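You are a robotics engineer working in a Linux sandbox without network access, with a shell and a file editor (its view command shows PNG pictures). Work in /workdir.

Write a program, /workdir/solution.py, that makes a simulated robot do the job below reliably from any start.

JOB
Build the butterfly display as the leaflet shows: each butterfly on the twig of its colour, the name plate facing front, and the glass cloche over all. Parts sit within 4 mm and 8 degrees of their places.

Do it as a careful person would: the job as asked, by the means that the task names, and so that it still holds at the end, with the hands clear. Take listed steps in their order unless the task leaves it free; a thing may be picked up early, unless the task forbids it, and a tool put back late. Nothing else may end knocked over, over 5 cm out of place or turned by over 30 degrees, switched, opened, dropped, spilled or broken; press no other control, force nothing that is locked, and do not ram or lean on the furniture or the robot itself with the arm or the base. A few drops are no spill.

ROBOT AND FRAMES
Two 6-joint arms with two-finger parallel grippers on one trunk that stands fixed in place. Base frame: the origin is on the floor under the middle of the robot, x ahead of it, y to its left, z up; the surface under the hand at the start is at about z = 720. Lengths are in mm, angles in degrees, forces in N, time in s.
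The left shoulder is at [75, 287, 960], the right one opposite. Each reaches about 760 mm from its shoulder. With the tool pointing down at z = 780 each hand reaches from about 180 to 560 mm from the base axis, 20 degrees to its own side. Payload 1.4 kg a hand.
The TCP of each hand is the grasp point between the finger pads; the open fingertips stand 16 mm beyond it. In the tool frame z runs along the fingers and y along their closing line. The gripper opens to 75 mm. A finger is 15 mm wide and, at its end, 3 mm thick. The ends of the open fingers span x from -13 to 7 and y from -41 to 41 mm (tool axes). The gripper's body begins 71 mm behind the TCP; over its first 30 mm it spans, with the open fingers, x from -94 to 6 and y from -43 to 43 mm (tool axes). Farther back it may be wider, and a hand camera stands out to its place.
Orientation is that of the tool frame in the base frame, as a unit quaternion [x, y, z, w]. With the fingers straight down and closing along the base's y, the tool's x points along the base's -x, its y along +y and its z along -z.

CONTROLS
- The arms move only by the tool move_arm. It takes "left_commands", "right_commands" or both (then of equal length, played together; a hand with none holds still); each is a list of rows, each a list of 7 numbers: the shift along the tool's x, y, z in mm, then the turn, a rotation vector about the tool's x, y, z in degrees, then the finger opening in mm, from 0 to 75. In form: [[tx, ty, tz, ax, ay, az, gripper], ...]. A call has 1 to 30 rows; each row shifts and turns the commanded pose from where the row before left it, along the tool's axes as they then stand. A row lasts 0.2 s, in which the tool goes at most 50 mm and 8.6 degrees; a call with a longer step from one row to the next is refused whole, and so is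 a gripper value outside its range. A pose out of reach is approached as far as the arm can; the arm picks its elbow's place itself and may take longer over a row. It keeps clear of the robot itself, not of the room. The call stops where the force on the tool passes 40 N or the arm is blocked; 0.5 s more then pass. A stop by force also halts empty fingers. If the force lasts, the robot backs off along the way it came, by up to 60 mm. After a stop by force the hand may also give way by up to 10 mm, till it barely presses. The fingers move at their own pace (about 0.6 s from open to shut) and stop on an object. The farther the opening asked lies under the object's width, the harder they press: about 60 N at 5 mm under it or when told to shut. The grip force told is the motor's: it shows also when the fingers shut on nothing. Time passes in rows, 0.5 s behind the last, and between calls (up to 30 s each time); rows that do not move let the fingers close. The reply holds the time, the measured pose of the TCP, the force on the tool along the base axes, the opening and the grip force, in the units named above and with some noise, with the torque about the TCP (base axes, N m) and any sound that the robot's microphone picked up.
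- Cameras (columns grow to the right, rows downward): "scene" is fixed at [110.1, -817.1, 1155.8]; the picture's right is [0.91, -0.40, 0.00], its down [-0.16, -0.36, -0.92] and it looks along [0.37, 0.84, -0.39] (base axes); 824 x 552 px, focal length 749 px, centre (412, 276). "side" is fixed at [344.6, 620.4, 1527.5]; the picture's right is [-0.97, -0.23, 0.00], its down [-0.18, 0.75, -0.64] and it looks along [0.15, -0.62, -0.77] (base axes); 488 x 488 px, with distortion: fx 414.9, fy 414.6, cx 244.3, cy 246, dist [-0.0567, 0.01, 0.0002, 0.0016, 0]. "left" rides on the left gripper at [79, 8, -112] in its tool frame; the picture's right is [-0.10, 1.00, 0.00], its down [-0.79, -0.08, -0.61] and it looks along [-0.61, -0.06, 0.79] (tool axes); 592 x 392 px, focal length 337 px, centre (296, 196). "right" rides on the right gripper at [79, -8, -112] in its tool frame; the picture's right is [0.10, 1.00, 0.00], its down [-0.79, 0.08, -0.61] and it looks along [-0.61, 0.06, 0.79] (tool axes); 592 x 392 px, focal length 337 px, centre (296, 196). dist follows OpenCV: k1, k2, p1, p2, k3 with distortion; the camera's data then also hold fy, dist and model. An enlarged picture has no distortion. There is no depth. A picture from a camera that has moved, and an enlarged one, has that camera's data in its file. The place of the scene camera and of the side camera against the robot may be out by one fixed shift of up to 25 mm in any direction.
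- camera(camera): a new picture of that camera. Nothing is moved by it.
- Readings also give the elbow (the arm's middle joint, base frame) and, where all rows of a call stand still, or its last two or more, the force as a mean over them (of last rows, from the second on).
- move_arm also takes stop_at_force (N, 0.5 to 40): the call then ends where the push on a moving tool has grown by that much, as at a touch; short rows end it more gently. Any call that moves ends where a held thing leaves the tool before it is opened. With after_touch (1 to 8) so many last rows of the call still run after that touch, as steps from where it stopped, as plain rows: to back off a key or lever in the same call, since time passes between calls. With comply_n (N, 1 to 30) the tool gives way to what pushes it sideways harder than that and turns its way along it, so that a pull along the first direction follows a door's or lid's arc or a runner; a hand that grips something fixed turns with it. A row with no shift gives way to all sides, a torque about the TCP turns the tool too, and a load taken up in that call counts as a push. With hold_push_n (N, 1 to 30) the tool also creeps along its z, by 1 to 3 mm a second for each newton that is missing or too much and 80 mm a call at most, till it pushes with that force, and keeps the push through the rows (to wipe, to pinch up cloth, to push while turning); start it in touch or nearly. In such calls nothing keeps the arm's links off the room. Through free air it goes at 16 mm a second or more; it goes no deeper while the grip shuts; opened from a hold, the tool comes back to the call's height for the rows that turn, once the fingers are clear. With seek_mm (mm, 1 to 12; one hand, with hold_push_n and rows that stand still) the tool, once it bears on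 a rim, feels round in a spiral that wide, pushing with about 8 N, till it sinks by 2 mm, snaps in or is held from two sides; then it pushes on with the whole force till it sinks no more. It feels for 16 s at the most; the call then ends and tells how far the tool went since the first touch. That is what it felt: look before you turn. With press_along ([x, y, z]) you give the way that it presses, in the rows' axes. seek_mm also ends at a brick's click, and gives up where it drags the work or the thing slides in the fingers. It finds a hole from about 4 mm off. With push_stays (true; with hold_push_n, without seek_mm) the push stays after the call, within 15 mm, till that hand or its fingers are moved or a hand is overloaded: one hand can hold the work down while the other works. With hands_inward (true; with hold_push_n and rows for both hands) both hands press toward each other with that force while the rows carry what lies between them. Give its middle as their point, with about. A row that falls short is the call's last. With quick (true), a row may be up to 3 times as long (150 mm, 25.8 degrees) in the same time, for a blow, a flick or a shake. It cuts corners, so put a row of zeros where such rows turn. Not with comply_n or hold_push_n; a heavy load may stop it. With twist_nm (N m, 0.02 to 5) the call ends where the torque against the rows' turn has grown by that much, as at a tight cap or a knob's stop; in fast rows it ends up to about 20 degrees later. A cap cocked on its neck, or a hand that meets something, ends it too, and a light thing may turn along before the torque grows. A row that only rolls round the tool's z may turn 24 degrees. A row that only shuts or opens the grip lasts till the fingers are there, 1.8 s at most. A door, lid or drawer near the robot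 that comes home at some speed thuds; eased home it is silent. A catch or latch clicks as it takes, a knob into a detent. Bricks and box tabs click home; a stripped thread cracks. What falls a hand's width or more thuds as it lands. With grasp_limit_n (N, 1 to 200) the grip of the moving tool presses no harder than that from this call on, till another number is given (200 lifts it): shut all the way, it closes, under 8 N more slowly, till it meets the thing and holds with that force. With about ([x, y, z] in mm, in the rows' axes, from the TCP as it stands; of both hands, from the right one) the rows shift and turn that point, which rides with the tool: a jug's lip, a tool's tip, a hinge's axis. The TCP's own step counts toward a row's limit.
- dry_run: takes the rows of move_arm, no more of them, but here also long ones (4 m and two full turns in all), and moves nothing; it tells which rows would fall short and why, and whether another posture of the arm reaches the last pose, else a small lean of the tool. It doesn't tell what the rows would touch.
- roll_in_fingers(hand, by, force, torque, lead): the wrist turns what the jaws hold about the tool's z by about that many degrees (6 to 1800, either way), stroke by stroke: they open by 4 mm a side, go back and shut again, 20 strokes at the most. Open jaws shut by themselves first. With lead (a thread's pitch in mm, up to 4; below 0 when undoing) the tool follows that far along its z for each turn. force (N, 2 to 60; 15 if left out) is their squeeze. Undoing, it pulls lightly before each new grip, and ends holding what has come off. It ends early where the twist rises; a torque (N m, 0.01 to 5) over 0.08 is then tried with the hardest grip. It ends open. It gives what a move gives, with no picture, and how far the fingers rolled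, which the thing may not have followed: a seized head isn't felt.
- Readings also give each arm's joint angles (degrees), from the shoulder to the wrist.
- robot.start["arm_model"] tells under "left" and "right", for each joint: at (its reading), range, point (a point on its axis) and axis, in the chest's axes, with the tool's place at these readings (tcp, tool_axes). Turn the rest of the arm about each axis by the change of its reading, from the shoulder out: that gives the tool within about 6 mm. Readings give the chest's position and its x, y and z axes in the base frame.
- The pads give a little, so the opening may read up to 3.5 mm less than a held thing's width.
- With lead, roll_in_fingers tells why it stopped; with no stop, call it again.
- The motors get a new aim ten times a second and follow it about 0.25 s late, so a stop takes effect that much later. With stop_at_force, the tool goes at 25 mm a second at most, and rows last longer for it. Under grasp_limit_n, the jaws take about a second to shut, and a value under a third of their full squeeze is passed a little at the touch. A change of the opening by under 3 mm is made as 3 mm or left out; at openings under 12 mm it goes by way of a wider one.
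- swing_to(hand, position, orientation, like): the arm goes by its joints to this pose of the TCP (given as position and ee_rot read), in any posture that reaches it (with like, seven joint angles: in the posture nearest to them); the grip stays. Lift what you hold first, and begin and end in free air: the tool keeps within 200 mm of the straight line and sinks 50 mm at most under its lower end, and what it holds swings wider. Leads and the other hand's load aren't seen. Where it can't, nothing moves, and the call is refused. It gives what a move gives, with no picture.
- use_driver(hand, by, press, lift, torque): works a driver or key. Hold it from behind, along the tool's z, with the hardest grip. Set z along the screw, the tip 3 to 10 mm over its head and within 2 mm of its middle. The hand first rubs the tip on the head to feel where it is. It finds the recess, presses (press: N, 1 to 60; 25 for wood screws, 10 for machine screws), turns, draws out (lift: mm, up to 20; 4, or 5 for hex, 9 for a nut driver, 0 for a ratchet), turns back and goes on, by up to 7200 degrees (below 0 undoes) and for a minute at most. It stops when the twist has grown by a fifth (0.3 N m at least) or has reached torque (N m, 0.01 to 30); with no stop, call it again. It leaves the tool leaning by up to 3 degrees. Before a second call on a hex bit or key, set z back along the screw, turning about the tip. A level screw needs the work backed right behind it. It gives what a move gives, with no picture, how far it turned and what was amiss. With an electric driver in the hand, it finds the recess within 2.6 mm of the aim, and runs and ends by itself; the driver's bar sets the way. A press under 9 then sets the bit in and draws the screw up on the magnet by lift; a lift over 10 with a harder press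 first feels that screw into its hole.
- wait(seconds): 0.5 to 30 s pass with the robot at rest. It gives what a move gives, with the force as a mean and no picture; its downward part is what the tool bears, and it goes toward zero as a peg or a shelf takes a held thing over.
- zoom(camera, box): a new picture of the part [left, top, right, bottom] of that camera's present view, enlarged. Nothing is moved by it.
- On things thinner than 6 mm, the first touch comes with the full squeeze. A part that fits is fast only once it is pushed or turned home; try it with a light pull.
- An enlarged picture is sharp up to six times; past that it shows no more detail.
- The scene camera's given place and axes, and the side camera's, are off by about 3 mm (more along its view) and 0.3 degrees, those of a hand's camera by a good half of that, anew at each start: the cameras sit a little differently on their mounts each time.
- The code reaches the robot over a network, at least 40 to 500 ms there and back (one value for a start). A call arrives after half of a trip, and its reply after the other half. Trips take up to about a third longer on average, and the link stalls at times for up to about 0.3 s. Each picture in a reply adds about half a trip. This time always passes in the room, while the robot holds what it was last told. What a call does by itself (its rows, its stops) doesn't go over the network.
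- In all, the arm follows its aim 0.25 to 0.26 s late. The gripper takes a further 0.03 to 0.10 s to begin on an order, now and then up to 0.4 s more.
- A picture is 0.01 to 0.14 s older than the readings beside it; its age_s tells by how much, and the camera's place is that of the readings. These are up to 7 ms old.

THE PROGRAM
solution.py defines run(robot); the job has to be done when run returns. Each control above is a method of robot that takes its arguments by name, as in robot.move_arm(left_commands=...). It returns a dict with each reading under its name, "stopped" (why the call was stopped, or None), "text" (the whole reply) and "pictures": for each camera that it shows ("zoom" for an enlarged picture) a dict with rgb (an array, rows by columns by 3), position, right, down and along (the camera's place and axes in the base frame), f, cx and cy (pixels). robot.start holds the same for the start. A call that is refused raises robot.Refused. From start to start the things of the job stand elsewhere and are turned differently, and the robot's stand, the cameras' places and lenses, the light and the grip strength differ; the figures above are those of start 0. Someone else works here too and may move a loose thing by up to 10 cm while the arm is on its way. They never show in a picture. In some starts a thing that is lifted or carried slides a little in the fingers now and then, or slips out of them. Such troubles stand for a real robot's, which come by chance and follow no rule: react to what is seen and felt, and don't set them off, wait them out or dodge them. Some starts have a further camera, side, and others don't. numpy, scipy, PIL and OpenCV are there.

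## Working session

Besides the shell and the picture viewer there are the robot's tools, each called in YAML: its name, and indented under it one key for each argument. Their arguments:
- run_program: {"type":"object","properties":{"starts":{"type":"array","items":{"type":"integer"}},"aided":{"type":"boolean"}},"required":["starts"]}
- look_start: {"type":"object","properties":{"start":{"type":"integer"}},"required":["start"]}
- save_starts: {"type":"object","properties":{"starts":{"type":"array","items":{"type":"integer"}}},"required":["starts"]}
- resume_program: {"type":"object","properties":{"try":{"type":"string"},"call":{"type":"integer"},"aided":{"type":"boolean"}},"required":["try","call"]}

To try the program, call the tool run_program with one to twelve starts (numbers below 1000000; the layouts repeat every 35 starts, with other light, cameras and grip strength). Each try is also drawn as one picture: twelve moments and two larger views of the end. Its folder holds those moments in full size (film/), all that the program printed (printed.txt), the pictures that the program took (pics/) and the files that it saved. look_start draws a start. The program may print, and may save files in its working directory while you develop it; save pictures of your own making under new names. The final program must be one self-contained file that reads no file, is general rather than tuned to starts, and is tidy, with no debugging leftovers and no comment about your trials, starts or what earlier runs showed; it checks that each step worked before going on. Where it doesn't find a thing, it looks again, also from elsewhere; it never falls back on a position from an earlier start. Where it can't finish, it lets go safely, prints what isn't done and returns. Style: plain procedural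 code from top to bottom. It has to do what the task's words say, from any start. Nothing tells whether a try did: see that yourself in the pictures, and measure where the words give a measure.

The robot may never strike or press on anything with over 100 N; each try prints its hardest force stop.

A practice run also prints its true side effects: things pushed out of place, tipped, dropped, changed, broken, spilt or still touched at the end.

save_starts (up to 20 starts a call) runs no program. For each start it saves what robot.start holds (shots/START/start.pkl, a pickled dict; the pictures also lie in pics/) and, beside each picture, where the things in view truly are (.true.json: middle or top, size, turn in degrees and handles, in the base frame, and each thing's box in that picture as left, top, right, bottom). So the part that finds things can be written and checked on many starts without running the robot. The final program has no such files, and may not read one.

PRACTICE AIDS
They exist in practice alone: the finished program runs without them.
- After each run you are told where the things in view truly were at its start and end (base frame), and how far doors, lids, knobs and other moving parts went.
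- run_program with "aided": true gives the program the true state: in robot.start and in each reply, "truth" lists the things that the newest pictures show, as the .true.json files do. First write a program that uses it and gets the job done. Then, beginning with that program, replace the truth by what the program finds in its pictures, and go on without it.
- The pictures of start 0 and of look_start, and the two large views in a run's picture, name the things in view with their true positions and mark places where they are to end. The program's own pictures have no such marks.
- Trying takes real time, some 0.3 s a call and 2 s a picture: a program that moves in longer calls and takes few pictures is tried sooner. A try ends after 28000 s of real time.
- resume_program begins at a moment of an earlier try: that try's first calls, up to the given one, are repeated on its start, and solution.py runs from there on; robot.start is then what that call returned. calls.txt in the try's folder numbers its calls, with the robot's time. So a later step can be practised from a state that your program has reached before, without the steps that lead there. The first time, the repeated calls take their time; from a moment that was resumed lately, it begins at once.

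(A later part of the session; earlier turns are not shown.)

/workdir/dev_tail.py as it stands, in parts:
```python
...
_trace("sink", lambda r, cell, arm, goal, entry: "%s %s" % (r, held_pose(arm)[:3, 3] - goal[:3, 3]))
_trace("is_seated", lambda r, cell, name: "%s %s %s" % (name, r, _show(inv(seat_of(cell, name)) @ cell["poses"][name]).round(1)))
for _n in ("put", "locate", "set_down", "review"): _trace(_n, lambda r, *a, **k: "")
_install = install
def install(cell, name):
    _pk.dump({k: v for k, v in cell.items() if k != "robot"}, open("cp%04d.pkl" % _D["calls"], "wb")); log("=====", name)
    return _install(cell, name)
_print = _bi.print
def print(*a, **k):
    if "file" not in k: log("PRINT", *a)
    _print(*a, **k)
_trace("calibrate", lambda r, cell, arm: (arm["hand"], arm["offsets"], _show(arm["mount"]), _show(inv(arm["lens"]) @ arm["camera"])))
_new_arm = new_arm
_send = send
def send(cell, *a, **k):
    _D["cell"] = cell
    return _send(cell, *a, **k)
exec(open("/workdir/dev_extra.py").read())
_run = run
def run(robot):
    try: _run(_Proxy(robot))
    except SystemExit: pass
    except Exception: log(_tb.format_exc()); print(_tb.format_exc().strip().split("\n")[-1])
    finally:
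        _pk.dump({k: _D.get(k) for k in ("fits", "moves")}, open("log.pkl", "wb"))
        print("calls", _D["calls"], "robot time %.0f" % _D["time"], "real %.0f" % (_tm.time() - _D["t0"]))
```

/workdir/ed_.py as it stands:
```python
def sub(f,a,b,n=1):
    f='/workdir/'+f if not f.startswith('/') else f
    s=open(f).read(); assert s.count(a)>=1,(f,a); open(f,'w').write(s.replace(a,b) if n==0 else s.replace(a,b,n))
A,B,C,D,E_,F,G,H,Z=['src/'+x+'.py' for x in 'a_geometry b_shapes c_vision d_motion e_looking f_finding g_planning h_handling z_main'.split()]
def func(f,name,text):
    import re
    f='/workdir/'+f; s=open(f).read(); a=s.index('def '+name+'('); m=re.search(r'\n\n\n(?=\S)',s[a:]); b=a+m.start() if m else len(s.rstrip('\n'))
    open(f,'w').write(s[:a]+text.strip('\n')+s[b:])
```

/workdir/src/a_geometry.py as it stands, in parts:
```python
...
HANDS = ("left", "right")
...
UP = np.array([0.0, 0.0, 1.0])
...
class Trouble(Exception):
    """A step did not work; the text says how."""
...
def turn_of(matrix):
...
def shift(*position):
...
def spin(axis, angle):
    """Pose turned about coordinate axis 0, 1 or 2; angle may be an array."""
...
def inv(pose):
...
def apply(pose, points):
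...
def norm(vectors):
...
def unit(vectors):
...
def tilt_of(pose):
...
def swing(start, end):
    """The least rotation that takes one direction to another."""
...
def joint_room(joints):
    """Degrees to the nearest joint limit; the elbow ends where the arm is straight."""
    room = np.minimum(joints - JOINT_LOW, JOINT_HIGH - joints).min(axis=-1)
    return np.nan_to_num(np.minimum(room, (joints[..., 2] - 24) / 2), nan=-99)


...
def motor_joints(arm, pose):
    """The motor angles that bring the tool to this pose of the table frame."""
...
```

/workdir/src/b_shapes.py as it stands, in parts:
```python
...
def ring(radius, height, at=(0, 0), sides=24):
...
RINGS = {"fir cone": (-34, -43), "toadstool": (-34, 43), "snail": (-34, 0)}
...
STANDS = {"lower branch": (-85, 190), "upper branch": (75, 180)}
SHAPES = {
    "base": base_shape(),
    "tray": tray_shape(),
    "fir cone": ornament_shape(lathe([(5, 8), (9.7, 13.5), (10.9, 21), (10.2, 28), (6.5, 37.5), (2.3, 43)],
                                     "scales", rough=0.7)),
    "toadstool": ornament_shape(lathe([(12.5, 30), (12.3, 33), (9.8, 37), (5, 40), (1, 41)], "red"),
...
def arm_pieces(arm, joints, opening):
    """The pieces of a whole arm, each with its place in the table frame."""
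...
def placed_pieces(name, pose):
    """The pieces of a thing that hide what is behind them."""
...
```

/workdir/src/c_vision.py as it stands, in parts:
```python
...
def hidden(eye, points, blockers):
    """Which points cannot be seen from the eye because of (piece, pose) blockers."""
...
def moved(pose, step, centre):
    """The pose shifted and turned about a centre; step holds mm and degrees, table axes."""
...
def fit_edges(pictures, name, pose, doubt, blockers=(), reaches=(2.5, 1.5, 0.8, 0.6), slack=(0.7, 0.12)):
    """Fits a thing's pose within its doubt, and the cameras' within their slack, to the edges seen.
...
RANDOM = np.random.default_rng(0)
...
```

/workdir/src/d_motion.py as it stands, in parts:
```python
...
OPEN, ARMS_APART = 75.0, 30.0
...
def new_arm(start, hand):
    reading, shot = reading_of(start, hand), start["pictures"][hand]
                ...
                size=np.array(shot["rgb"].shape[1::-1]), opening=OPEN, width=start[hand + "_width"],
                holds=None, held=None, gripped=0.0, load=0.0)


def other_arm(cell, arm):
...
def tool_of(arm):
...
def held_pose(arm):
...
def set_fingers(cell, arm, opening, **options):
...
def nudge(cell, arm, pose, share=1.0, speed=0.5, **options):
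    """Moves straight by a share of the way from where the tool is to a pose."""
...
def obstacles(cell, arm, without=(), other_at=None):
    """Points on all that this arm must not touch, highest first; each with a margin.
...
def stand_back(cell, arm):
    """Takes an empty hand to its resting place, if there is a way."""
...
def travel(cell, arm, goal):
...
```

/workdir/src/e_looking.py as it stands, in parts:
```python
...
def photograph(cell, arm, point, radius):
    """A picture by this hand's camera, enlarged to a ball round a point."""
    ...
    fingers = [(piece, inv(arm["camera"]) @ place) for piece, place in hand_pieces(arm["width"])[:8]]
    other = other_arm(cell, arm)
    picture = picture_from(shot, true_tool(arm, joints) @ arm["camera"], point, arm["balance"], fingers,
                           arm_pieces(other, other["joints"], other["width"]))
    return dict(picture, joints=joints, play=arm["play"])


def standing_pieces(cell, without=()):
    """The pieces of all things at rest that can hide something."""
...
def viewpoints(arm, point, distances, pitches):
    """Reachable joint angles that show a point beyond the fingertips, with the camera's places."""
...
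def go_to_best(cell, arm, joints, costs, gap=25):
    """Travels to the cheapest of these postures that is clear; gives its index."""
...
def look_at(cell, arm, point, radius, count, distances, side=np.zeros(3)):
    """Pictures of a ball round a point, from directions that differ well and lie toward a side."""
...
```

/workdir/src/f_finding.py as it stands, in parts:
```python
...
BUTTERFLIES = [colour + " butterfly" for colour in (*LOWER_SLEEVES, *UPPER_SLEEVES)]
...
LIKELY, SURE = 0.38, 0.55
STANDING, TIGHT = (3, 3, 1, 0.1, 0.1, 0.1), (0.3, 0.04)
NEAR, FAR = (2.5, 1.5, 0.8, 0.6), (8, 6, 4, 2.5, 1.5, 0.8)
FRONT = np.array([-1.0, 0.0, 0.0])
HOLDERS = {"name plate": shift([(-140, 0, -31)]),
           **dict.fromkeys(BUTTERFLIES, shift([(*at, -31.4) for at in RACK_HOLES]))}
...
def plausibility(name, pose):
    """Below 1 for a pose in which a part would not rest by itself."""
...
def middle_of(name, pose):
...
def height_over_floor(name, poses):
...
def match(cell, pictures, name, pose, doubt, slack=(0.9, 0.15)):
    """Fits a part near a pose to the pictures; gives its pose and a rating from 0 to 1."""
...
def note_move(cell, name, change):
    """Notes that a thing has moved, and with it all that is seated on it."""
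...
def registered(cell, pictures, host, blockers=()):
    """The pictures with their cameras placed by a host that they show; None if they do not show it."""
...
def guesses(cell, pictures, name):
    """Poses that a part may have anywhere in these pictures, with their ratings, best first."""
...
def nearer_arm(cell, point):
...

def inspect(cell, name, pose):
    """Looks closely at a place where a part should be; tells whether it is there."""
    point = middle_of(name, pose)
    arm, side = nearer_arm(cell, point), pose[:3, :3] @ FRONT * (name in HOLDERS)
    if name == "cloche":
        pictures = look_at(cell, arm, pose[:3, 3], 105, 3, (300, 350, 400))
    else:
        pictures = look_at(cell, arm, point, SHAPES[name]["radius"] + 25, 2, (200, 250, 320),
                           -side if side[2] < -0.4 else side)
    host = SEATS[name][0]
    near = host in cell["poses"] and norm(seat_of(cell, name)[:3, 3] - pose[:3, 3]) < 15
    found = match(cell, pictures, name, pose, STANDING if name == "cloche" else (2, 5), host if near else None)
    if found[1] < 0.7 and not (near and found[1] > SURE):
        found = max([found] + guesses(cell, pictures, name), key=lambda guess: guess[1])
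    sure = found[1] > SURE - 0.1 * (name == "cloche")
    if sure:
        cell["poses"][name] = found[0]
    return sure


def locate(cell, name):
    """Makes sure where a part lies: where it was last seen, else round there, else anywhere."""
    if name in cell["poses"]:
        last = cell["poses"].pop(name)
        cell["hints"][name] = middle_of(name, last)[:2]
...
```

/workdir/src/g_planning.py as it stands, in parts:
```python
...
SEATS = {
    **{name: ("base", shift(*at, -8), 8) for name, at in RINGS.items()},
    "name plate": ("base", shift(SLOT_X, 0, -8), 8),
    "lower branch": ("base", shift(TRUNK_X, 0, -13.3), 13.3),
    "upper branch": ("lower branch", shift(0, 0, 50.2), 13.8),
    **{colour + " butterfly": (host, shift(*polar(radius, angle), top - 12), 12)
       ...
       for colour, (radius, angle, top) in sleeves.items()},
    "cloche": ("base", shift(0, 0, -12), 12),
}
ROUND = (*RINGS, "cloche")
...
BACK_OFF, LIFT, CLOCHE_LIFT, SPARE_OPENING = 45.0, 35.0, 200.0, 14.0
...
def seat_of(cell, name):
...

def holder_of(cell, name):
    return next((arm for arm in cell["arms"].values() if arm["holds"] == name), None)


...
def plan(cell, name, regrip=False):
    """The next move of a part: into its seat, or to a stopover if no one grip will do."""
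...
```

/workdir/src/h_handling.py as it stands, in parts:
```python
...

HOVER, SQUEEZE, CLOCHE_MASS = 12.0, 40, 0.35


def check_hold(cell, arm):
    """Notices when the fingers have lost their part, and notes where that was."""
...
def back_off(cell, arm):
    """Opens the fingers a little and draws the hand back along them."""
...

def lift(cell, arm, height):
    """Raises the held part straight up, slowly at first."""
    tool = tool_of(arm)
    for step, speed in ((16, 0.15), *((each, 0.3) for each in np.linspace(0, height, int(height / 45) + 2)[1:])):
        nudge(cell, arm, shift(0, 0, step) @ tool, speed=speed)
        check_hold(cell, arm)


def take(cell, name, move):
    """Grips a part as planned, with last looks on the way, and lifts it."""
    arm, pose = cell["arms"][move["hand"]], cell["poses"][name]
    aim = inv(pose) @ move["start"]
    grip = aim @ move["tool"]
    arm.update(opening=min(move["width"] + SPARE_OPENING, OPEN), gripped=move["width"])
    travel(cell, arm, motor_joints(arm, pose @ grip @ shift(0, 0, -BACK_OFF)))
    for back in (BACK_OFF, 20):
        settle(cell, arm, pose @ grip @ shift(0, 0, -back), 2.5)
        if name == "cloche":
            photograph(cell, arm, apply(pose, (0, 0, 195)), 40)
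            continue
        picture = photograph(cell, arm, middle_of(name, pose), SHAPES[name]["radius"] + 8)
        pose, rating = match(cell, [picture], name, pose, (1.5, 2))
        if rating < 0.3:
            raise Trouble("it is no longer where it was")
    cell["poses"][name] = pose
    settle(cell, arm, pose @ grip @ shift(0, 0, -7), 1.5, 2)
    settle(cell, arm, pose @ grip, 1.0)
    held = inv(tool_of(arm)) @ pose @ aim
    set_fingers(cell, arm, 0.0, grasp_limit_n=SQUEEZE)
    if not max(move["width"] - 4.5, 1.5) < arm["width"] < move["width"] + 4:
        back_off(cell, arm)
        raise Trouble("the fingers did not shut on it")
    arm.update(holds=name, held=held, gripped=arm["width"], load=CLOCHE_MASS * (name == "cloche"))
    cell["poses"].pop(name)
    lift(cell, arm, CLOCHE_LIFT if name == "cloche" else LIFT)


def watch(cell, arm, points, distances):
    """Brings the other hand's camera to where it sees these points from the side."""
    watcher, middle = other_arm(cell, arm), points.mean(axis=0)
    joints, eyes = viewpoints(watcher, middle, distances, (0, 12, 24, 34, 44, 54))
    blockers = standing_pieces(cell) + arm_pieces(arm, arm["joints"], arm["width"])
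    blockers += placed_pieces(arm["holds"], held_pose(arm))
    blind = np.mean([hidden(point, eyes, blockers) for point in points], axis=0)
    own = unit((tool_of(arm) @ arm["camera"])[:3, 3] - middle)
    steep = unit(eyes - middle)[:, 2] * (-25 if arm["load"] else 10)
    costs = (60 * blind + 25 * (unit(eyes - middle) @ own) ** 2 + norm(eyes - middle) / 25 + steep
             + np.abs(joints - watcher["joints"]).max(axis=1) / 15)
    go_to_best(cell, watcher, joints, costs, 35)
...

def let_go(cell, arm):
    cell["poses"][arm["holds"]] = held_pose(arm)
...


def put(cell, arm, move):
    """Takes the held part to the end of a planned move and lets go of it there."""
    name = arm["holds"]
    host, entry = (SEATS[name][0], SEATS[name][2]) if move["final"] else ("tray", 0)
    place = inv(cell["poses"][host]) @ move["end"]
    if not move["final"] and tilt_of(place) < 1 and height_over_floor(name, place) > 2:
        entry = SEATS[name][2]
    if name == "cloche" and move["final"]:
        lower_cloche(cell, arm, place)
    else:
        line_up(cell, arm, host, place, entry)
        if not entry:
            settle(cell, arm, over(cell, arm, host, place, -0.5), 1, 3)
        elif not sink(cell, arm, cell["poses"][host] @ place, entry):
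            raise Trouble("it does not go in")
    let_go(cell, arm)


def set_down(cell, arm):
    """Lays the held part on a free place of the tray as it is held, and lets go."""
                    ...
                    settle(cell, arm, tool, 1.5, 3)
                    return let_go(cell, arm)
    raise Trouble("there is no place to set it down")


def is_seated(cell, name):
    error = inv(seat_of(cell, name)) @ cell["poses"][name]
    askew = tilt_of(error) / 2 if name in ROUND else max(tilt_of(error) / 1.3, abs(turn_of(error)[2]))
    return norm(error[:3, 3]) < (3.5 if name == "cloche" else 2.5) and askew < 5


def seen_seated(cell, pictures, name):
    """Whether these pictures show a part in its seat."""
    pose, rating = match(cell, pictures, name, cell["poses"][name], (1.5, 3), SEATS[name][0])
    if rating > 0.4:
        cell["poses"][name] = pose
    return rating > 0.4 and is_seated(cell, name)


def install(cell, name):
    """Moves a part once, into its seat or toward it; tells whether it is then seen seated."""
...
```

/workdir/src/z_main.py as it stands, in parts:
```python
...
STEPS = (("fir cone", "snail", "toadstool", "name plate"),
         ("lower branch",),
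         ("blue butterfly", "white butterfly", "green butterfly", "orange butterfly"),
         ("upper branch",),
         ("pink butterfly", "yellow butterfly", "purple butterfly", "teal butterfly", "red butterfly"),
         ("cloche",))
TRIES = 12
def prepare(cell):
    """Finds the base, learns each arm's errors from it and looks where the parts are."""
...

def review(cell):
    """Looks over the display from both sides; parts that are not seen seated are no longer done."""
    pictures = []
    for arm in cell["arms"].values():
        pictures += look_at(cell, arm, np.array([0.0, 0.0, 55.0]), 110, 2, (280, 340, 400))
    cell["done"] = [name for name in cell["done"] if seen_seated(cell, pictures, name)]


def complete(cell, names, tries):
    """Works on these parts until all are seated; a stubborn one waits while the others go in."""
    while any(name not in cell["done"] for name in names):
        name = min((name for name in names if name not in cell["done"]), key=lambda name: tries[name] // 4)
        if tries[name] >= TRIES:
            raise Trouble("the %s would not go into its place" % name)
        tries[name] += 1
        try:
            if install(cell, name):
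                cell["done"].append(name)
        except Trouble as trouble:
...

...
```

View /workdir/v/a.png

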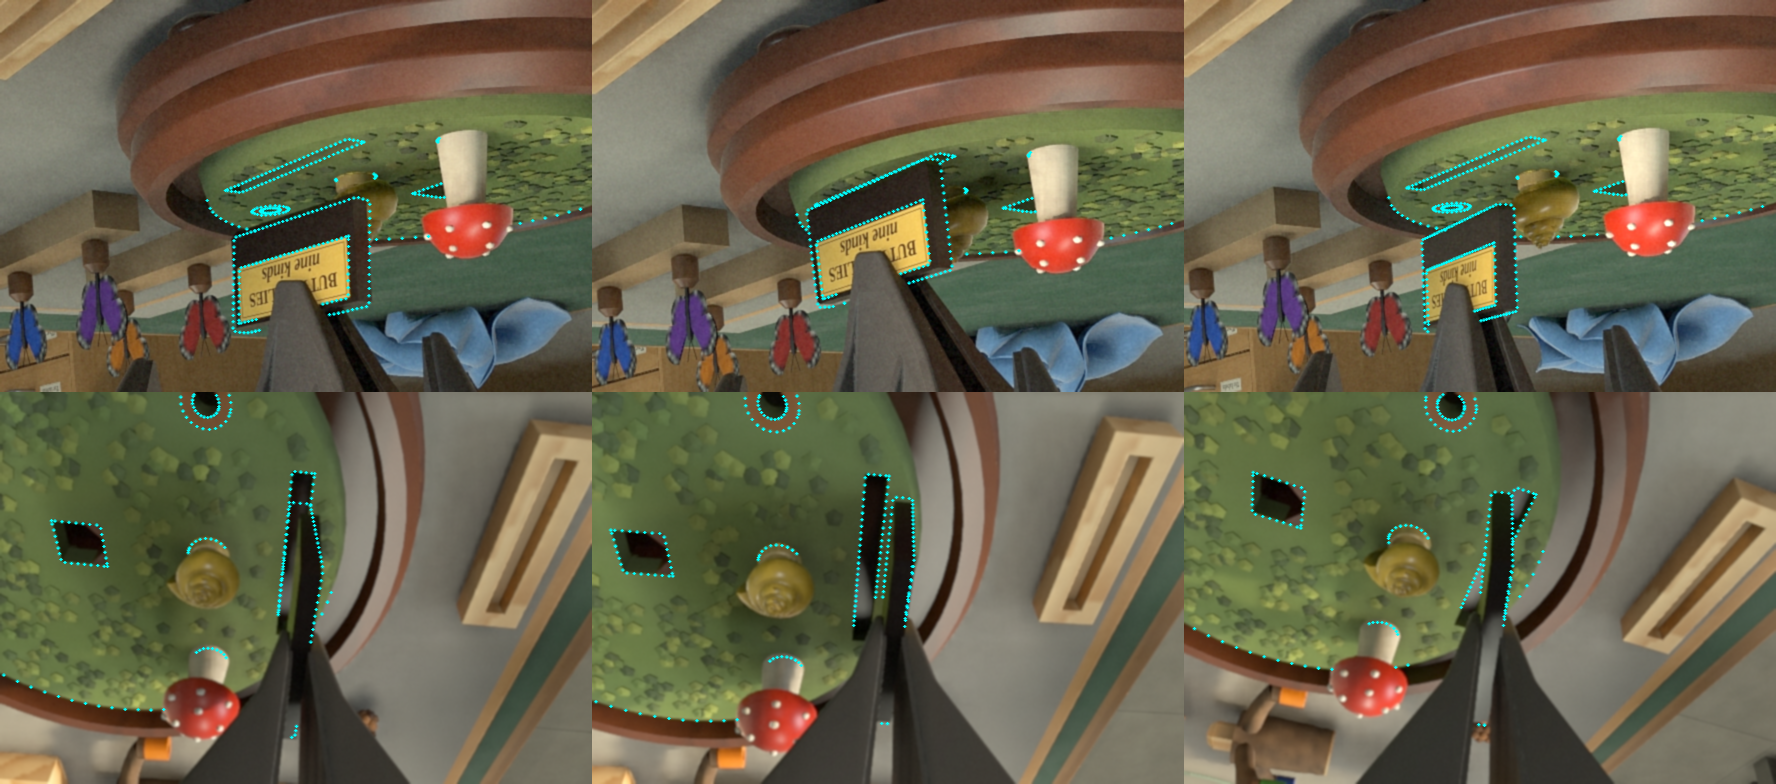

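```bash
cd /workdir && python3 - <<'E'
from ed_ import *
sub(A,'(joints[..., 2] - 24) / 2)','(joints[..., 2] - 24) / 3)')
sub(D,'holds=None, held=None, gripped=0.0, load=0.0)','holds=None, held=None, drift=np.zeros(3), gripped=0.0, load=0.0)')
func(D,'settle','''
def miss_of(arm, pose):
    """The way that the tool, or the foot of a part that it holds, has to go to a pose, and the angle."""
    tool, foot = tool_of(arm), arm["held"][:3, 3] if arm["holds"] else np.zeros(3)
    return apply(pose, foot) - apply(tool, foot), norm(turn_of(inv(tool) @ pose))


def approach(cell, arm, pose, share=1.0, speed=0.5):
    """Nudges the tool toward a pose; a turn too small for the wrist to make is left out."""
    way, angle = miss_of(arm, pose)
    nudge(cell, arm, pose if angle > 0.8 else shift(way) @ tool_of(arm), share, speed)


def settle(cell, arm, pose, within=0.8, tries=5):
    """Nudges the tool until the readings put it at a pose."""
    for index in range(tries):
        way, angle = miss_of(arm, pose)
        if norm(way) < within and angle < within + 0.5:
            break
        approach(cell, arm, pose, 1.0 if index == 0 else 0.8)
''')
sub(D,'''    other = other_arm(cell, arm)
    cloud = obstacles(cell, arm, other_at=other["joints"])
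''','''    if joint_room(goal) < -2:
        return False
    other = other_arm(cell, arm)
    cloud = obstacles(cell, arm, other_at=other["joints"])
''')
func(F,'inspect','''
def inspect(cell, name, pose):
    """Looks closely at a place where a part should be; tells whether it is there."""
    point, host = middle_of(name, pose), SEATS[name][0]
    arm, side = nearer_arm(cell, point), pose[:3, :3] @ FRONT * (name in HOLDERS)
    if name == "cloche":
        pictures = look_at(cell, arm, pose[:3, 3], 105, 3, (300, 350, 400, 450))
    else:
        pictures = look_at(cell, arm, point, SHAPES[name]["radius"] + 25, 2 + (name in RINGS), (200, 250, 320),
                           -side if side[2] < -0.4 else side)
    near = host in cell["poses"] and norm(seat_of(cell, name)[:3, 3] - pose[:3, 3]) < 15
    if near:
        pictures = registered(cell, pictures, host, placed_pieces(name, pose)) or pictures
    pose, rating = match(cell, pictures, name, pose, STANDING if name == "cloche" and not near else (2, 5))
    if rating * plausibility(name, pose) < (SURE if near else 0.72):
        pose, rating = max([(pose, rating * plausibility(name, pose))] + guesses(cell, pictures, name),
                           key=lambda guess: guess[1])
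    if name in RINGS and tilt_of(pose) < 22 and not near:
        pose = moved(pose, np.r_[0, 0, 0, turn_of(swing(pose[:3, 2], UP))], middle_of(name, pose))
    sure = rating > SURE - 0.1 * (name == "cloche")
    if sure:
        cell["poses"][name] = pose
    return sure
''')
sub(G,'''def holder_of(''','''def true_seat(cell, name):
    """A part's seat with each branch in the middle of its play."""
    host, place, _ = SEATS[name]
    return (true_seat(cell, host) if host in STANDS else cell["poses"][host]) @ place


def holder_of(''')
sub(G,'"cloche": ("base", shift(0, 0, -12), 12),','"cloche": ("base", shift(0, 0, -12), 9),')
s=open(H).read()
a=s.index('def take('); b=s.index('def let_go(')
s=s[:a]+'''def take(cell, name, move):
    """Grips a part as planned, with last looks on the way, and lifts it."""
    arm, pose = cell["arms"][move["hand"]], cell["poses"][name]
    aim = inv(pose) @ move["start"]
    grip = aim @ move["tool"]
    point, radius, doubt = SHAPES[name]["middle"], SHAPES[name]["radius"] + 8, (1.5, 2)
    if name == "cloche":
        point, radius, doubt = KNOB, 35, (2.5, 0.1)
    arm.update(opening=min(move["width"] + SPARE_OPENING, OPEN), gripped=move["width"])
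    travel(cell, arm, motor_joints(arm, pose @ grip @ shift(0, 0, -BACK_OFF)))
    for back in (BACK_OFF, 20):
        settle(cell, arm, pose @ grip @ shift(0, 0, -back), 2.5)
        pose, rating = match(cell, [photograph(cell, arm, apply(pose, point), radius)], name, pose, doubt)
        if rating < 0.3:
            raise Trouble("it is no longer where it was")
    cell["poses"][name] = pose
    settle(cell, arm, pose @ grip @ shift(0, 0, -7), 1.5, 2)
    settle(cell, arm, pose @ grip, 1.0)
    held = inv(tool_of(arm)) @ pose @ aim
    set_fingers(cell, arm, 0.0, grasp_limit_n=SQUEEZE)
    if not max(move["width"] - 4.5, 1.5) < arm["width"] < move["width"] + 4:
        back_off(cell, arm)
        raise Trouble("the fingers did not shut on it")
    arm.update(holds=name, held=held, drift=np.zeros(3), gripped=arm["width"], load=CLOCHE_MASS * (name == "cloche"))
    cell["poses"].pop(name)
    lift(cell, arm, CLOCHE_LIFT if name == "cloche" else LIFT)


def watch(cell, arm, points, distances, other_eye):
    """Brings the other hand's camera to where it sees these points, across the view from another eye."""
    watcher, middle = other_arm(cell, arm), points.mean(axis=0)
    joints, eyes = viewpoints(watcher, middle, distances, (0, 12, 24, 34, 44, 54))
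    blockers = standing_pieces(cell) + arm_pieces(arm, arm["joints"], arm["width"])
    blockers += placed_pieces(arm["holds"], held_pose(arm))
    blind = np.mean([hidden(point, eyes, blockers) for point in points], axis=0)
    views, other_view = unit(eyes - middle), unit(other_eye - middle)
    if arm["holds"] == "cloche":
        slant = 60 * (unit(views[:, :2]) @ unit(other_view[:2])) ** 2 + 60 * np.abs(views[:, 2] - 0.6)
    else:
        slant = 25 * (views @ other_view) ** 2 + 10 * views[:, 2]
    costs = (60 * blind + slant + norm(eyes - middle) / 25 + np.abs(joints - watcher["joints"]).max(axis=1) / 15
             + RANDOM.uniform(0, 3, len(eyes)))
    go_to_best(cell, watcher, joints, costs, 35)


def watch_rim(cell, arm):
    """Brings the other hand's camera to a new side of the held cloche's rim."""
    watcher = other_arm(cell, arm)
    watch(cell, arm, apply(held_pose(arm), ring(82, 0, sides=12)) * (1, 1, 0.7), (340, 400, 460),
          (tool_of(watcher) @ watcher["camera"])[:3, 3])


def pictures_of(cell, arm, seat):
    """Pictures of the held part and its seat: by its own hand's camera, then by the other's."""
    name, pose, watcher = arm["holds"], held_pose(arm), other_arm(cell, arm)
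    if name != "cloche":
        point = (middle_of(name, pose) + seat[:3, 3]) / 2
        return [photograph(cell, each, point, SHAPES[name]["radius"] + 25) for each in (arm, watcher)]
    point, radius = (pose[:3, 3] + seat[:3, 3]) / 2, 75 + 0.4 * (pose[2, 3] - seat[2, 3])
    pictures = [photograph(cell, arm, apply(pose, KNOB), 35), photograph(cell, watcher, point, radius)]
    watch_rim(cell, arm)
    return pictures + [photograph(cell, watcher, point, radius)]


def observe(cell, arm, host, place):
    """The held part's pose against its host as the cameras see it, and how far the arm's readings are out."""
    name, read = arm["holds"], held_pose(arm)
    taken = pictures_of(cell, arm, cell["poses"][host] @ place)
    pictures = registered(cell, taken, host, placed_pieces(name, read))
    if not pictures and host != "tray":
        raise Trouble("the %s is not seen where it was" % host)
    pictures = pictures or taken
    drift = apply(pictures[0]["pose"] @ inv(taken[0]["pose"]), read[:3, 3]) - read[:3, 3]
    for picture in pictures[1:]:
        picture["other_arm"] = [(piece, shift(drift) @ pose) for piece, pose in picture["other_arm"]]
    doubt = np.array((3, 3, 3, 1.5, 1.5, 0.1) if name == "cloche" else (2, 2, 2, 4, 4, 0.2 if name in BUTTERFLIES else 4))
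    pose, rating = match(cell, pictures, name, shift(drift - arm["drift"]) @ read, doubt, TIGHT)
    for widening in (2, 3, 4, 4):
        if rating < 0.48:
            wider = match(cell, pictures, name, shift(drift - arm["drift"]) @ read, widening * doubt, TIGHT)
            pose, rating = wider if wider[1] > rating + 0.08 else (pose, rating)
    if rating < 0.3:
        raise Trouble("it does not sit in the fingers as expected")
    return pose, drift


def measure(cell, arm, host, place):
    """Notes how the part is seen to sit in the fingers; gives the change in mm and degrees."""
    before = held_pose(arm)
    pose, arm["drift"] = observe(cell, arm, host, place)
    arm["held"] = inv(tool_of(arm)) @ pose
    change = inv(before) @ pose
    return norm(change[:3, 3]), tilt_of(change)


def over(cell, arm, host, place, height):
    """The tool's pose that has the held part at a height over a place on a host."""
    return shift(0, 0, height) @ cell["poses"][host] @ place @ inv(arm["held"])


def line_up(cell, arm, host, place, entry):
    """Brings the held part just over a place on a host, as both cameras see it."""
    travel(cell, arm, motor_joints(arm, over(cell, arm, host, place, entry + HOVER + 8)))
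    settle(cell, arm, over(cell, arm, host, place, entry + HOVER), 2.5, 2)
    watch(cell, arm, np.r_[apply(cell["poses"][host] @ place, ring(4, entry + 1, sides=5)),
                           apply(held_pose(arm), [(0, 0, -1), (0, 0, -5)])], (230, 280, 340, 420),
          (tool_of(arm) @ arm["camera"])[:3, 3])
    for index in range(5):
        distance, angle = measure(cell, arm, host, place)
        if angle > 10:
            raise Trouble("it has turned in the fingers")
        if index and distance < 1 and angle < 1.5:
            break
        settle(cell, arm, over(cell, arm, host, place, entry + 4.5), 1.2, 4)


def line_up_cloche(cell, arm, place):
    """Lowers the cloche over the display by stages, each after looks at its rim from two sides."""
    offset = held_pose(arm)[:3, 3] - (cell["poses"]["base"] @ place)[:3, 3]
    height = offset[2] if norm(offset[:2]) < 20 else CLOCHE_STAGES[0]
    if norm(offset[:2]) >= 20:
        travel(cell, arm, motor_joints(arm, over(cell, arm, "base", place, height + 3)))
    watch_rim(cell, arm)
    for stage in [height] + [stage for stage in CLOCHE_STAGES if stage < height - 5]:
        for step in np.linspace(height, stage, int((height - stage) / 16) + 2)[1:]:
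            settle(cell, arm, over(cell, arm, "base", place, step), 1.5, 3)
        for _ in range(4):
            if measure(cell, arm, "base", place)[0] < 2:
                break
            settle(cell, arm, over(cell, arm, "base", place, stage), 1.2, 4)
        height = stage


def sink(cell, arm, host, place, entry):
    """Lowers the held part into its seat, and sees at two depths that it is going in.

    Once it is in a branch, it turns that to the middle of its play.
    """
    def aim(goal, height, share):
        approach(cell, arm, shift(0, 0, height) @ goal @ inv(arm["held"]), share, 0.1)
        check_hold(cell, arm)

    goal, leeway = cell["poses"][host] @ place, 4.5 if arm["holds"] == "cloche" else 2.5
    for index in range(10):
        offset = held_pose(arm)[:3, 3] - goal[:3, 3]
        if norm(offset[:2]) < 0.45 + 0.07 * index and entry - 0.5 < offset[2] < entry + 4:
            break
        aim(goal, entry + 2, 0.75)
    hovering = arm["command"]
    for depth, short in ((entry - 6, 2.0), (0, 0.8)):
        for share in (1.0, 0.8, 0.6):
            offset = held_pose(arm)[:3, 3] - goal[:3, 3]
            if offset[2] > depth + short and (norm(offset[:2]) < 3 or depth == 0):
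                aim(goal, depth, share)
        offset = observe(cell, arm, host, place)[0][:3, 3] - (cell["poses"][host] @ place)[:3, 3]
        if norm(offset[:2]) > leeway or offset[2] > depth + 3.2:
            send(cell, arm, [hovering], 0.1)
            raise Trouble("it does not go in")
        goal = (true_seat(cell, host) if host in STANDS else cell["poses"][host]) @ place


'''+s[b:]
open(H,'w').write(s)
func(H,'put','''
def put(cell, arm, move):
    """Takes the held part to the end of a planned move and lets go of it there."""
    name = arm["holds"]
    host, entry = (SEATS[name][0], SEATS[name][2]) if move["final"] else ("tray", 0)
    place = inv(cell["poses"][host]) @ move["end"]
    if not move["final"] and tilt_of(place) < 1 and height_over_floor(name, place) > 2:
        entry = SEATS[name][2]
    if name == "cloche" and move["final"]:
        line_up_cloche(cell, arm, place)
    else:
        line_up(cell, arm, host, place, entry)
    if entry:
        sink(cell, arm, host, place, entry)
    else:
        settle(cell, arm, over(cell, arm, host, place, -0.5), 1, 3)
    let_go(cell, arm, cell["poses"][host] @ place)
''')
func(H,'let_go','''
def let_go(cell, arm, pose):
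    """Releases the held part, which then has this pose."""
    cell["poses"][arm["holds"]] = pose
    arm.update(holds=None, load=0.0)
    back_off(cell, arm)
''')
sub(H,'return let_go(cell, arm)','return let_go(cell, arm, held_pose(arm))')
sub(H,'HOVER, SQUEEZE, CLOCHE_MASS = 12.0, 40, 0.35\n','HOVER, SQUEEZE, CLOCHE_MASS = 12.0, 40, 0.35\nKNOB, CLOCHE_STAGES = (0, 0, 201), (185, 150, 104, 60, 24)\n')
func(H,'is_seated','''
def is_seated(cell, name):
    """Whether a part is in its seat; a part that has been tried often gets more of the tolerance."""
    error = inv(seat_of(cell, name)) @ cell["poses"][name]
    tilt, yaw, offset = tilt_of(error), abs(turn_of(error)[2]), error[:3, 3]
    if name == "cloche":
        return norm(offset[:2]) < 5 and offset[2] < 3.2 and tilt < 2
    if name in STANDS:
        return norm(offset) < 2.5 and tilt < 4 and yaw < 9
    askew = tilt / 2 if name in ROUND else max(tilt / 1.3, yaw)
    return norm(offset) < 2.5 and askew < min(4.5 + cell["tries"][name] / 2, 7)
''')
func(H,'seen_seated','''
def seen_seated(cell, pictures, name):
    """Whether these pictures show a part in its seat."""
    pictures = registered(cell, pictures, SEATS[name][0]) or pictures
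    pose, rating = match(cell, pictures, name, cell["poses"][name], (1.5, 3), (0.5, 0.08))
    if rating > 0.4:
        cell["poses"][name] = pose
    return rating > 0.4 and is_seated(cell, name)
''')
func(H,'install','''
def install(cell, name):
    """Moves a part once, into its seat or toward it; tells whether it is then seen seated."""
    locate(cell, name)
    if is_seated(cell, name):
        return True
    move = plan(cell, name)
    arm = cell["arms"][move["hand"]]
    try:
        take(cell, name, move)
    except Trouble:
        check_hold(cell, arm)
        if not arm["holds"]:
            raise
    for attempt in range(7):
        try:
            move = plan(cell, name, regrip=attempt > 4) if attempt else move
            put(cell, arm, move)
            break
        except Trouble as trouble:
            check_hold(cell, arm)
            if not arm["holds"]:
                raise
            print("%s: %s; trying again" % (name, trouble))
            if norm(held_pose(arm)[:2, 3] - move["end"][:2, 3]) < 25:
                height = CLOCHE_LIFT if name == "cloche" and attempt > 3 else 30
                lift(cell, arm, move["end"][2, 3] + height - held_pose(arm)[2, 3])
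    else:
        set_down(cell, arm)
        return False
    if name == "cloche" or not move["final"]:
        return False
    point, radius = middle_of(name, move["end"]), SHAPES[name]["radius"] + 25
    return seen_seated(cell, [photograph(cell, each, point, radius) for each in cell["arms"].values()], name)
''')
func(H,'lift','''
def lift(cell, arm, height):
    """Raises the held part straight up, slowly at first."""
    tool, done = tool_of(arm), 0
    while done < height:
        done = min(done + (40 if done else 16), height)
        nudge(cell, arm, shift(0, 0, done) @ tool, speed=0.3 if done > 16 else 0.15)
        check_hold(cell, arm)
''')
func(Z,'review','''
def review(cell):
    """Looks over the display from both sides; small parts that are not seen seated are no longer done."""
    pictures, middle = [], apply(cell["poses"]["base"], (0, 0, 55))
    for arm in cell["arms"].values():
        pictures += look_at(cell, arm, middle, 110, 2, (280, 340, 400))
    follow_base(cell, pictures)
    cell["done"] = [name for name in cell["done"] if name in STANDS or seen_seated(cell, pictures, name)]


def follow_base(cell, pictures):
    """Notes where the base stands, if the pictures show that it has been pushed."""
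    known = cell["poses"]["base"]
    fit = fit_edges(pictures, "base", known, (6, 6, 0.1, 0.01, 0.01, 3), standing_pieces(cell, ["base"]), FAR)
    change = inv(known) @ fit["pose"]
    if fit["support"] > 0.6 and (norm(change[:2, 3]) > 2.5 or abs(turn_of(change)[2]) > 1.5):
        note_move(cell, "base", fit["pose"] @ inv(known))
''')
func(Z,'complete','''
def complete(cell, names):
    """Works on these parts until all are seated; a stubborn one waits while the others go in."""
    tries = cell["tries"]
    while any(name not in cell["done"] for name in names):
        name = min((name for name in names if name not in cell["done"]), key=lambda name: tries[name] // 4)
        if tries[name] >= TRIES:
            raise Trouble("the %s would not go into its place" % name)
        tries[name] += 1
        try:
            if install(cell, name):
                cell["done"].append(name)
                if name in STANDS:
                    seat = seat_of(cell, name)
                    cell["poses"][name] = seat @ spin(2, turn_of(inv(seat) @ cell["poses"][name])[2])
        except Trouble as trouble:
            print("%s: %s" % (name, trouble))
            if holder_of(cell, name):
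                raise
''')
func(Z,'run','''
def run(robot):
    cell = dict(robot=robot, poses={}, hints={}, done=[], tries=dict.fromkeys(SEATS, 0),
                arms={hand: new_arm(robot.start, hand) for hand in HANDS})
    due = []
    try:
        prepare(cell)
        for step in STEPS:
            due += step
            complete(cell, due)
            if len(step) > 1:
                review(cell)
                complete(cell, due)
    except (Trouble, robot.Refused) as trouble:
        print("Stopped: %s." % trouble)
    for arm in cell["arms"].values():
        try:
            if arm["holds"]:
                set_down(cell, arm)
            stand_back(cell, arm)
        except (Trouble, robot.Refused) as trouble:
            print("The %s hand is not clear: %s." % (arm["hand"], trouble))
    missing = [name for step in STEPS for name in step if name not in cell["done"]]
    print("Not done: %s." % ", ".join(missing) if missing else "The display is complete.")
''')
E
ls v/*.pkl; grep -n "cell" pl.py | head -20
```

```text
v/D.pkl
v/cell1.pkl
v/cell11.pkl
v/cell13.pkl
v/cell15.pkl
v/cell18.pkl
v/cell2.pkl
v/cell7.pkl
v/sight.pkl
3:def mkcell(s):
13:    cell,o=mkcell(s); P=cell['poses']; out=[];t=time.time()
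14:    for n in RINGS: P[n]=seat_of(cell,n)
17:            cloud=obstacles(cell,cell['arms']['left'],[name],False)
18:            b=best_grip(cell,name,P[name],seat_of(cell,name),cloud,200)
20:        P[name]=seat_of(cell,name)
21:    print(s,inv(cell['arms']['left']['mount'])[:2,3],'%.0fs'%(time.time()-t),' | '.join(out))
```

```bash
cd /workdir && wc -l src/*.py dev_tail.py dev_extra.py build.py && cat build.py && cat dev_tail.py && cat dev_extra.py
```

```text
   196 src/a_geometry.py
   220 src/b_shapes.py
   311 src/c_vision.py
   229 src/d_motion.py
   146 src/e_looking.py
   261 src/f_finding.py
   219 src/g_planning.py
   287 src/h_handling.py
    85 src/z_main.py
    90 dev_tail.py
     1 dev_extra.py
    12 build.py
  2057 total
# build.py [final] [resume RUN START CALL]
import glob,sys,base64
s=''.join(open(f).read() for f in sorted(glob.glob('/workdir/src/*.py')))
if 'final' not in sys.argv:
    extra=open('/workdir/dev_extra.py').read()
    if 'resume' in sys.argv:
        r,st,c=map(int,sys.argv[sys.argv.index('resume')+1:][:3])
        f=glob.glob(f'/workdir/runs/{r:03d}_start{st}*/cp{c:04d}.pkl')[0]
        extra+=f'\nimport base64\ndef prepare(cell):\n    cell.update(_pk.loads(base64.b64decode({base64.b64encode(open(f,"rb").read())!r}))); _D["calls"]={c}; _D["cell"]=cell\n    for a in cell["arms"].values(): a.setdefault("gripped",0)\n'
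        extra+='def new_arm(*a): return None\n'
    s+=open('/workdir/dev_tail.py').read().replace('exec(open("/workdir/dev_extra.py").read())',extra)
open('/workdir/solution.py','w').write(s); print(len(s.split('\n')),'lines')


# ======================================================= development logging
import pickle as _pk, time as _tm, traceback as _tb, os as _os
np.set_printoptions(precision=2, suppress=True, linewidth=200)
_D = dict(n=0, calls=0, t0=_tm.time(), time=0, cell=None)
_LOG = open("log.txt", "w", buffering=1)
import builtins as _bi
def log(*a): _bi.print("[%d %.0fs]" % (_D["calls"], _D["time"]), *a, file=_LOG)
def _show(pose): return np.r_[pose[:3, 3], turn_of(pose)]
class _Proxy:
    def __init__(s, r): s.r = r; s.start = r.start; s.Refused = r.Refused
    def __getattr__(s, name):
        def f(**k):
            r = getattr(s.r, name)(**k); _D["calls"] += 1; _D["reply"] = r; _D["time"] = r.get("time", _D["time"])
            if name == "move_arm":
                h = "left" if "left_commands" in k else "right"
                _D.setdefault("moves", []).append((_D["calls"], h, k, {a: b for a, b in r.items() if a != "pictures"}, _D["cell"]["arms"][h]["command"].copy()))
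                odd = [l for l in r["text"].split("\n") if ":" not in l or any(w in l.lower() for w in ("reach", "short", "sound", "heard", "thud", "click", "seek", "felt"))]
                if r["stopped"] or odd: log("   !", h, r["stopped"], odd)
            return r
        return f
_PIECES = {id(p): i for i, p in enumerate([*FINGERS[-1], *FINGERS[1], *PALM, *ARM_PIECES.values()])}
_photograph = photograph
def photograph(cell, arm, point, radius):
    p = _photograph(cell, arm, point, radius); p["n"] = _D["calls"]; shot = _D["reply"]["pictures"]["zoom"]
    cv2.imwrite("p%04d.png" % p["n"], shot["rgb"][:, :, ::-1])
    _pk.dump(dict(shot={a: b for a, b in shot.items() if a != "rgb"}, pose=p["pose"], hand=arm["hand"], point=point, radius=radius, arms=cell["arms"], poses=cell["poses"],
                  blockers=[(_PIECES[id(a)], p["pose"] @ b) for a, b in p["fingers"]] + [(_PIECES[id(a)], b) for a, b in p["other_arm"]]), open("p%04d.pkl" % p["n"], "wb"))
    return p
def _trace(name, fmt):
    g = globals().get(name)
    if g is None: return
    def f(*a, **k):
        t = _tm.time()
        try: r = g(*a, **k)
        except Trouble as e: log(name, "TROUBLE", e); raise
        try: log(name, fmt(r, *a, **k), "(%.1fs)" % (_tm.time() - t))
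        except Exception as e: log(name, "fmt error", repr(e))
        return r
    globals()[name] = f
def _fit_text(r, pictures, bodies, *a, **k):
    _D.setdefault("fits", []).append((_D["calls"], [p.get("n") for p in pictures], [dict(b) for b in bodies], r[0]))
    return "#%d %s " % (len(_D["fits"]) - 1, [p.get("n") for p in pictures]) + " ".join("%s %s s%.2f" % (b["name"], _show(b["pose"]), b["support"]) for b in bodies)
_fit_edges = fit_edges
def fit_edges(pictures, bodies, *a, **k):
    r = _fit_edges(pictures, bodies, *a, **k); _D["fit"] = _fit_text(r, pictures, bodies); return r
def _match_text(r, cell, pictures, name, pose, doubt, host=None):
    k = len(_D["fits"]) - 1; k -= not np.allclose(_D["fits"][k][2][0]["pose"], r[0]); f = _D["fits"][k]
    return "#%d %s %s %s d%s r%.2f s%s" % (k, f[1], name, _show(r[0]).round(1), np.r_[r[0][:3, 3] - pose[:3, 3], turn_of(r[0] @ inv(pose))].round(1), r[1], np.array([b["support"] for b in f[2]]))
_match = match
_trace("match", _match_text)
_guesses, _loud = guesses, match
def guesses(cell, pictures, name):
    global match
    match = _match
    try: g = _guesses(cell, pictures, name)
    finally: match = _loud
    log("guesses", name, np.array([x[1] for x in g]), (middle_of(name, g[0][0]).round(), "tilt %.0f" % tilt_of(g[0][0])) if g else None); return g
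def _grip_text(T):
    y = heading(T[:, 1]) - 90; d = spin(2, -y) @ T
    return "%s y%.0f p%.0f" % ((T @ [0, 0, 14, 1])[:3].round().astype(int), wrap(y), np.degrees(np.arctan2(d[0, 2], -d[2, 2])))
_trace("plan", lambda m, cell, name, regrip=False: "%s merit %.0f %s %s %s" % (name, m["merit"] + 20, m["hand"], _grip_text(m["tool"]), "" if m["final"] else "STOP %s" % _show(m["end"]).round()))
_trace("take", lambda r, cell, name, move: "width %.1f" % cell["arms"][move["hand"]]["width"])
_trace("sink", lambda r, cell, arm, goal, entry: "%s %s" % (r, held_pose(arm)[:3, 3] - goal[:3, 3]))
_trace("is_seated", lambda r, cell, name: "%s %s %s" % (name, r, _show(inv(seat_of(cell, name)) @ cell["poses"][name]).round(1)))
for _n in ("put", "locate", "set_down", "review"): _trace(_n, lambda r, *a, **k: "")
_install = install
def install(cell, name):
    _pk.dump({k: v for k, v in cell.items() if k != "robot"}, open("cp%04d.pkl" % _D["calls"], "wb")); log("=====", name)
    return _install(cell, name)
_print = _bi.print
def print(*a, **k):
    if "file" not in k: log("PRINT", *a)
    _print(*a, **k)
_trace("calibrate", lambda r, cell, arm: (arm["hand"], arm["offsets"], _show(arm["mount"]), _show(inv(arm["lens"]) @ arm["camera"])))
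_new_arm = new_arm
_send = send
def send(cell, *a, **k):
    _D["cell"] = cell
    return _send(cell, *a, **k)
exec(open("/workdir/dev_extra.py").read())
_run = run
def run(robot):
    try: _run(_Proxy(robot))
    except SystemExit: pass
    except Exception: log(_tb.format_exc()); print(_tb.format_exc().strip().split("\n")[-1])
    finally:
        _pk.dump({k: _D.get(k) for k in ("fits", "moves")}, open("log.pkl", "wb"))
        print("calls", _D["calls"], "robot time %.0f" % _D["time"], "real %.0f" % (_tm.time() - _D["t0"]))
def print(*a, **k): log("PRINT", *a)
```

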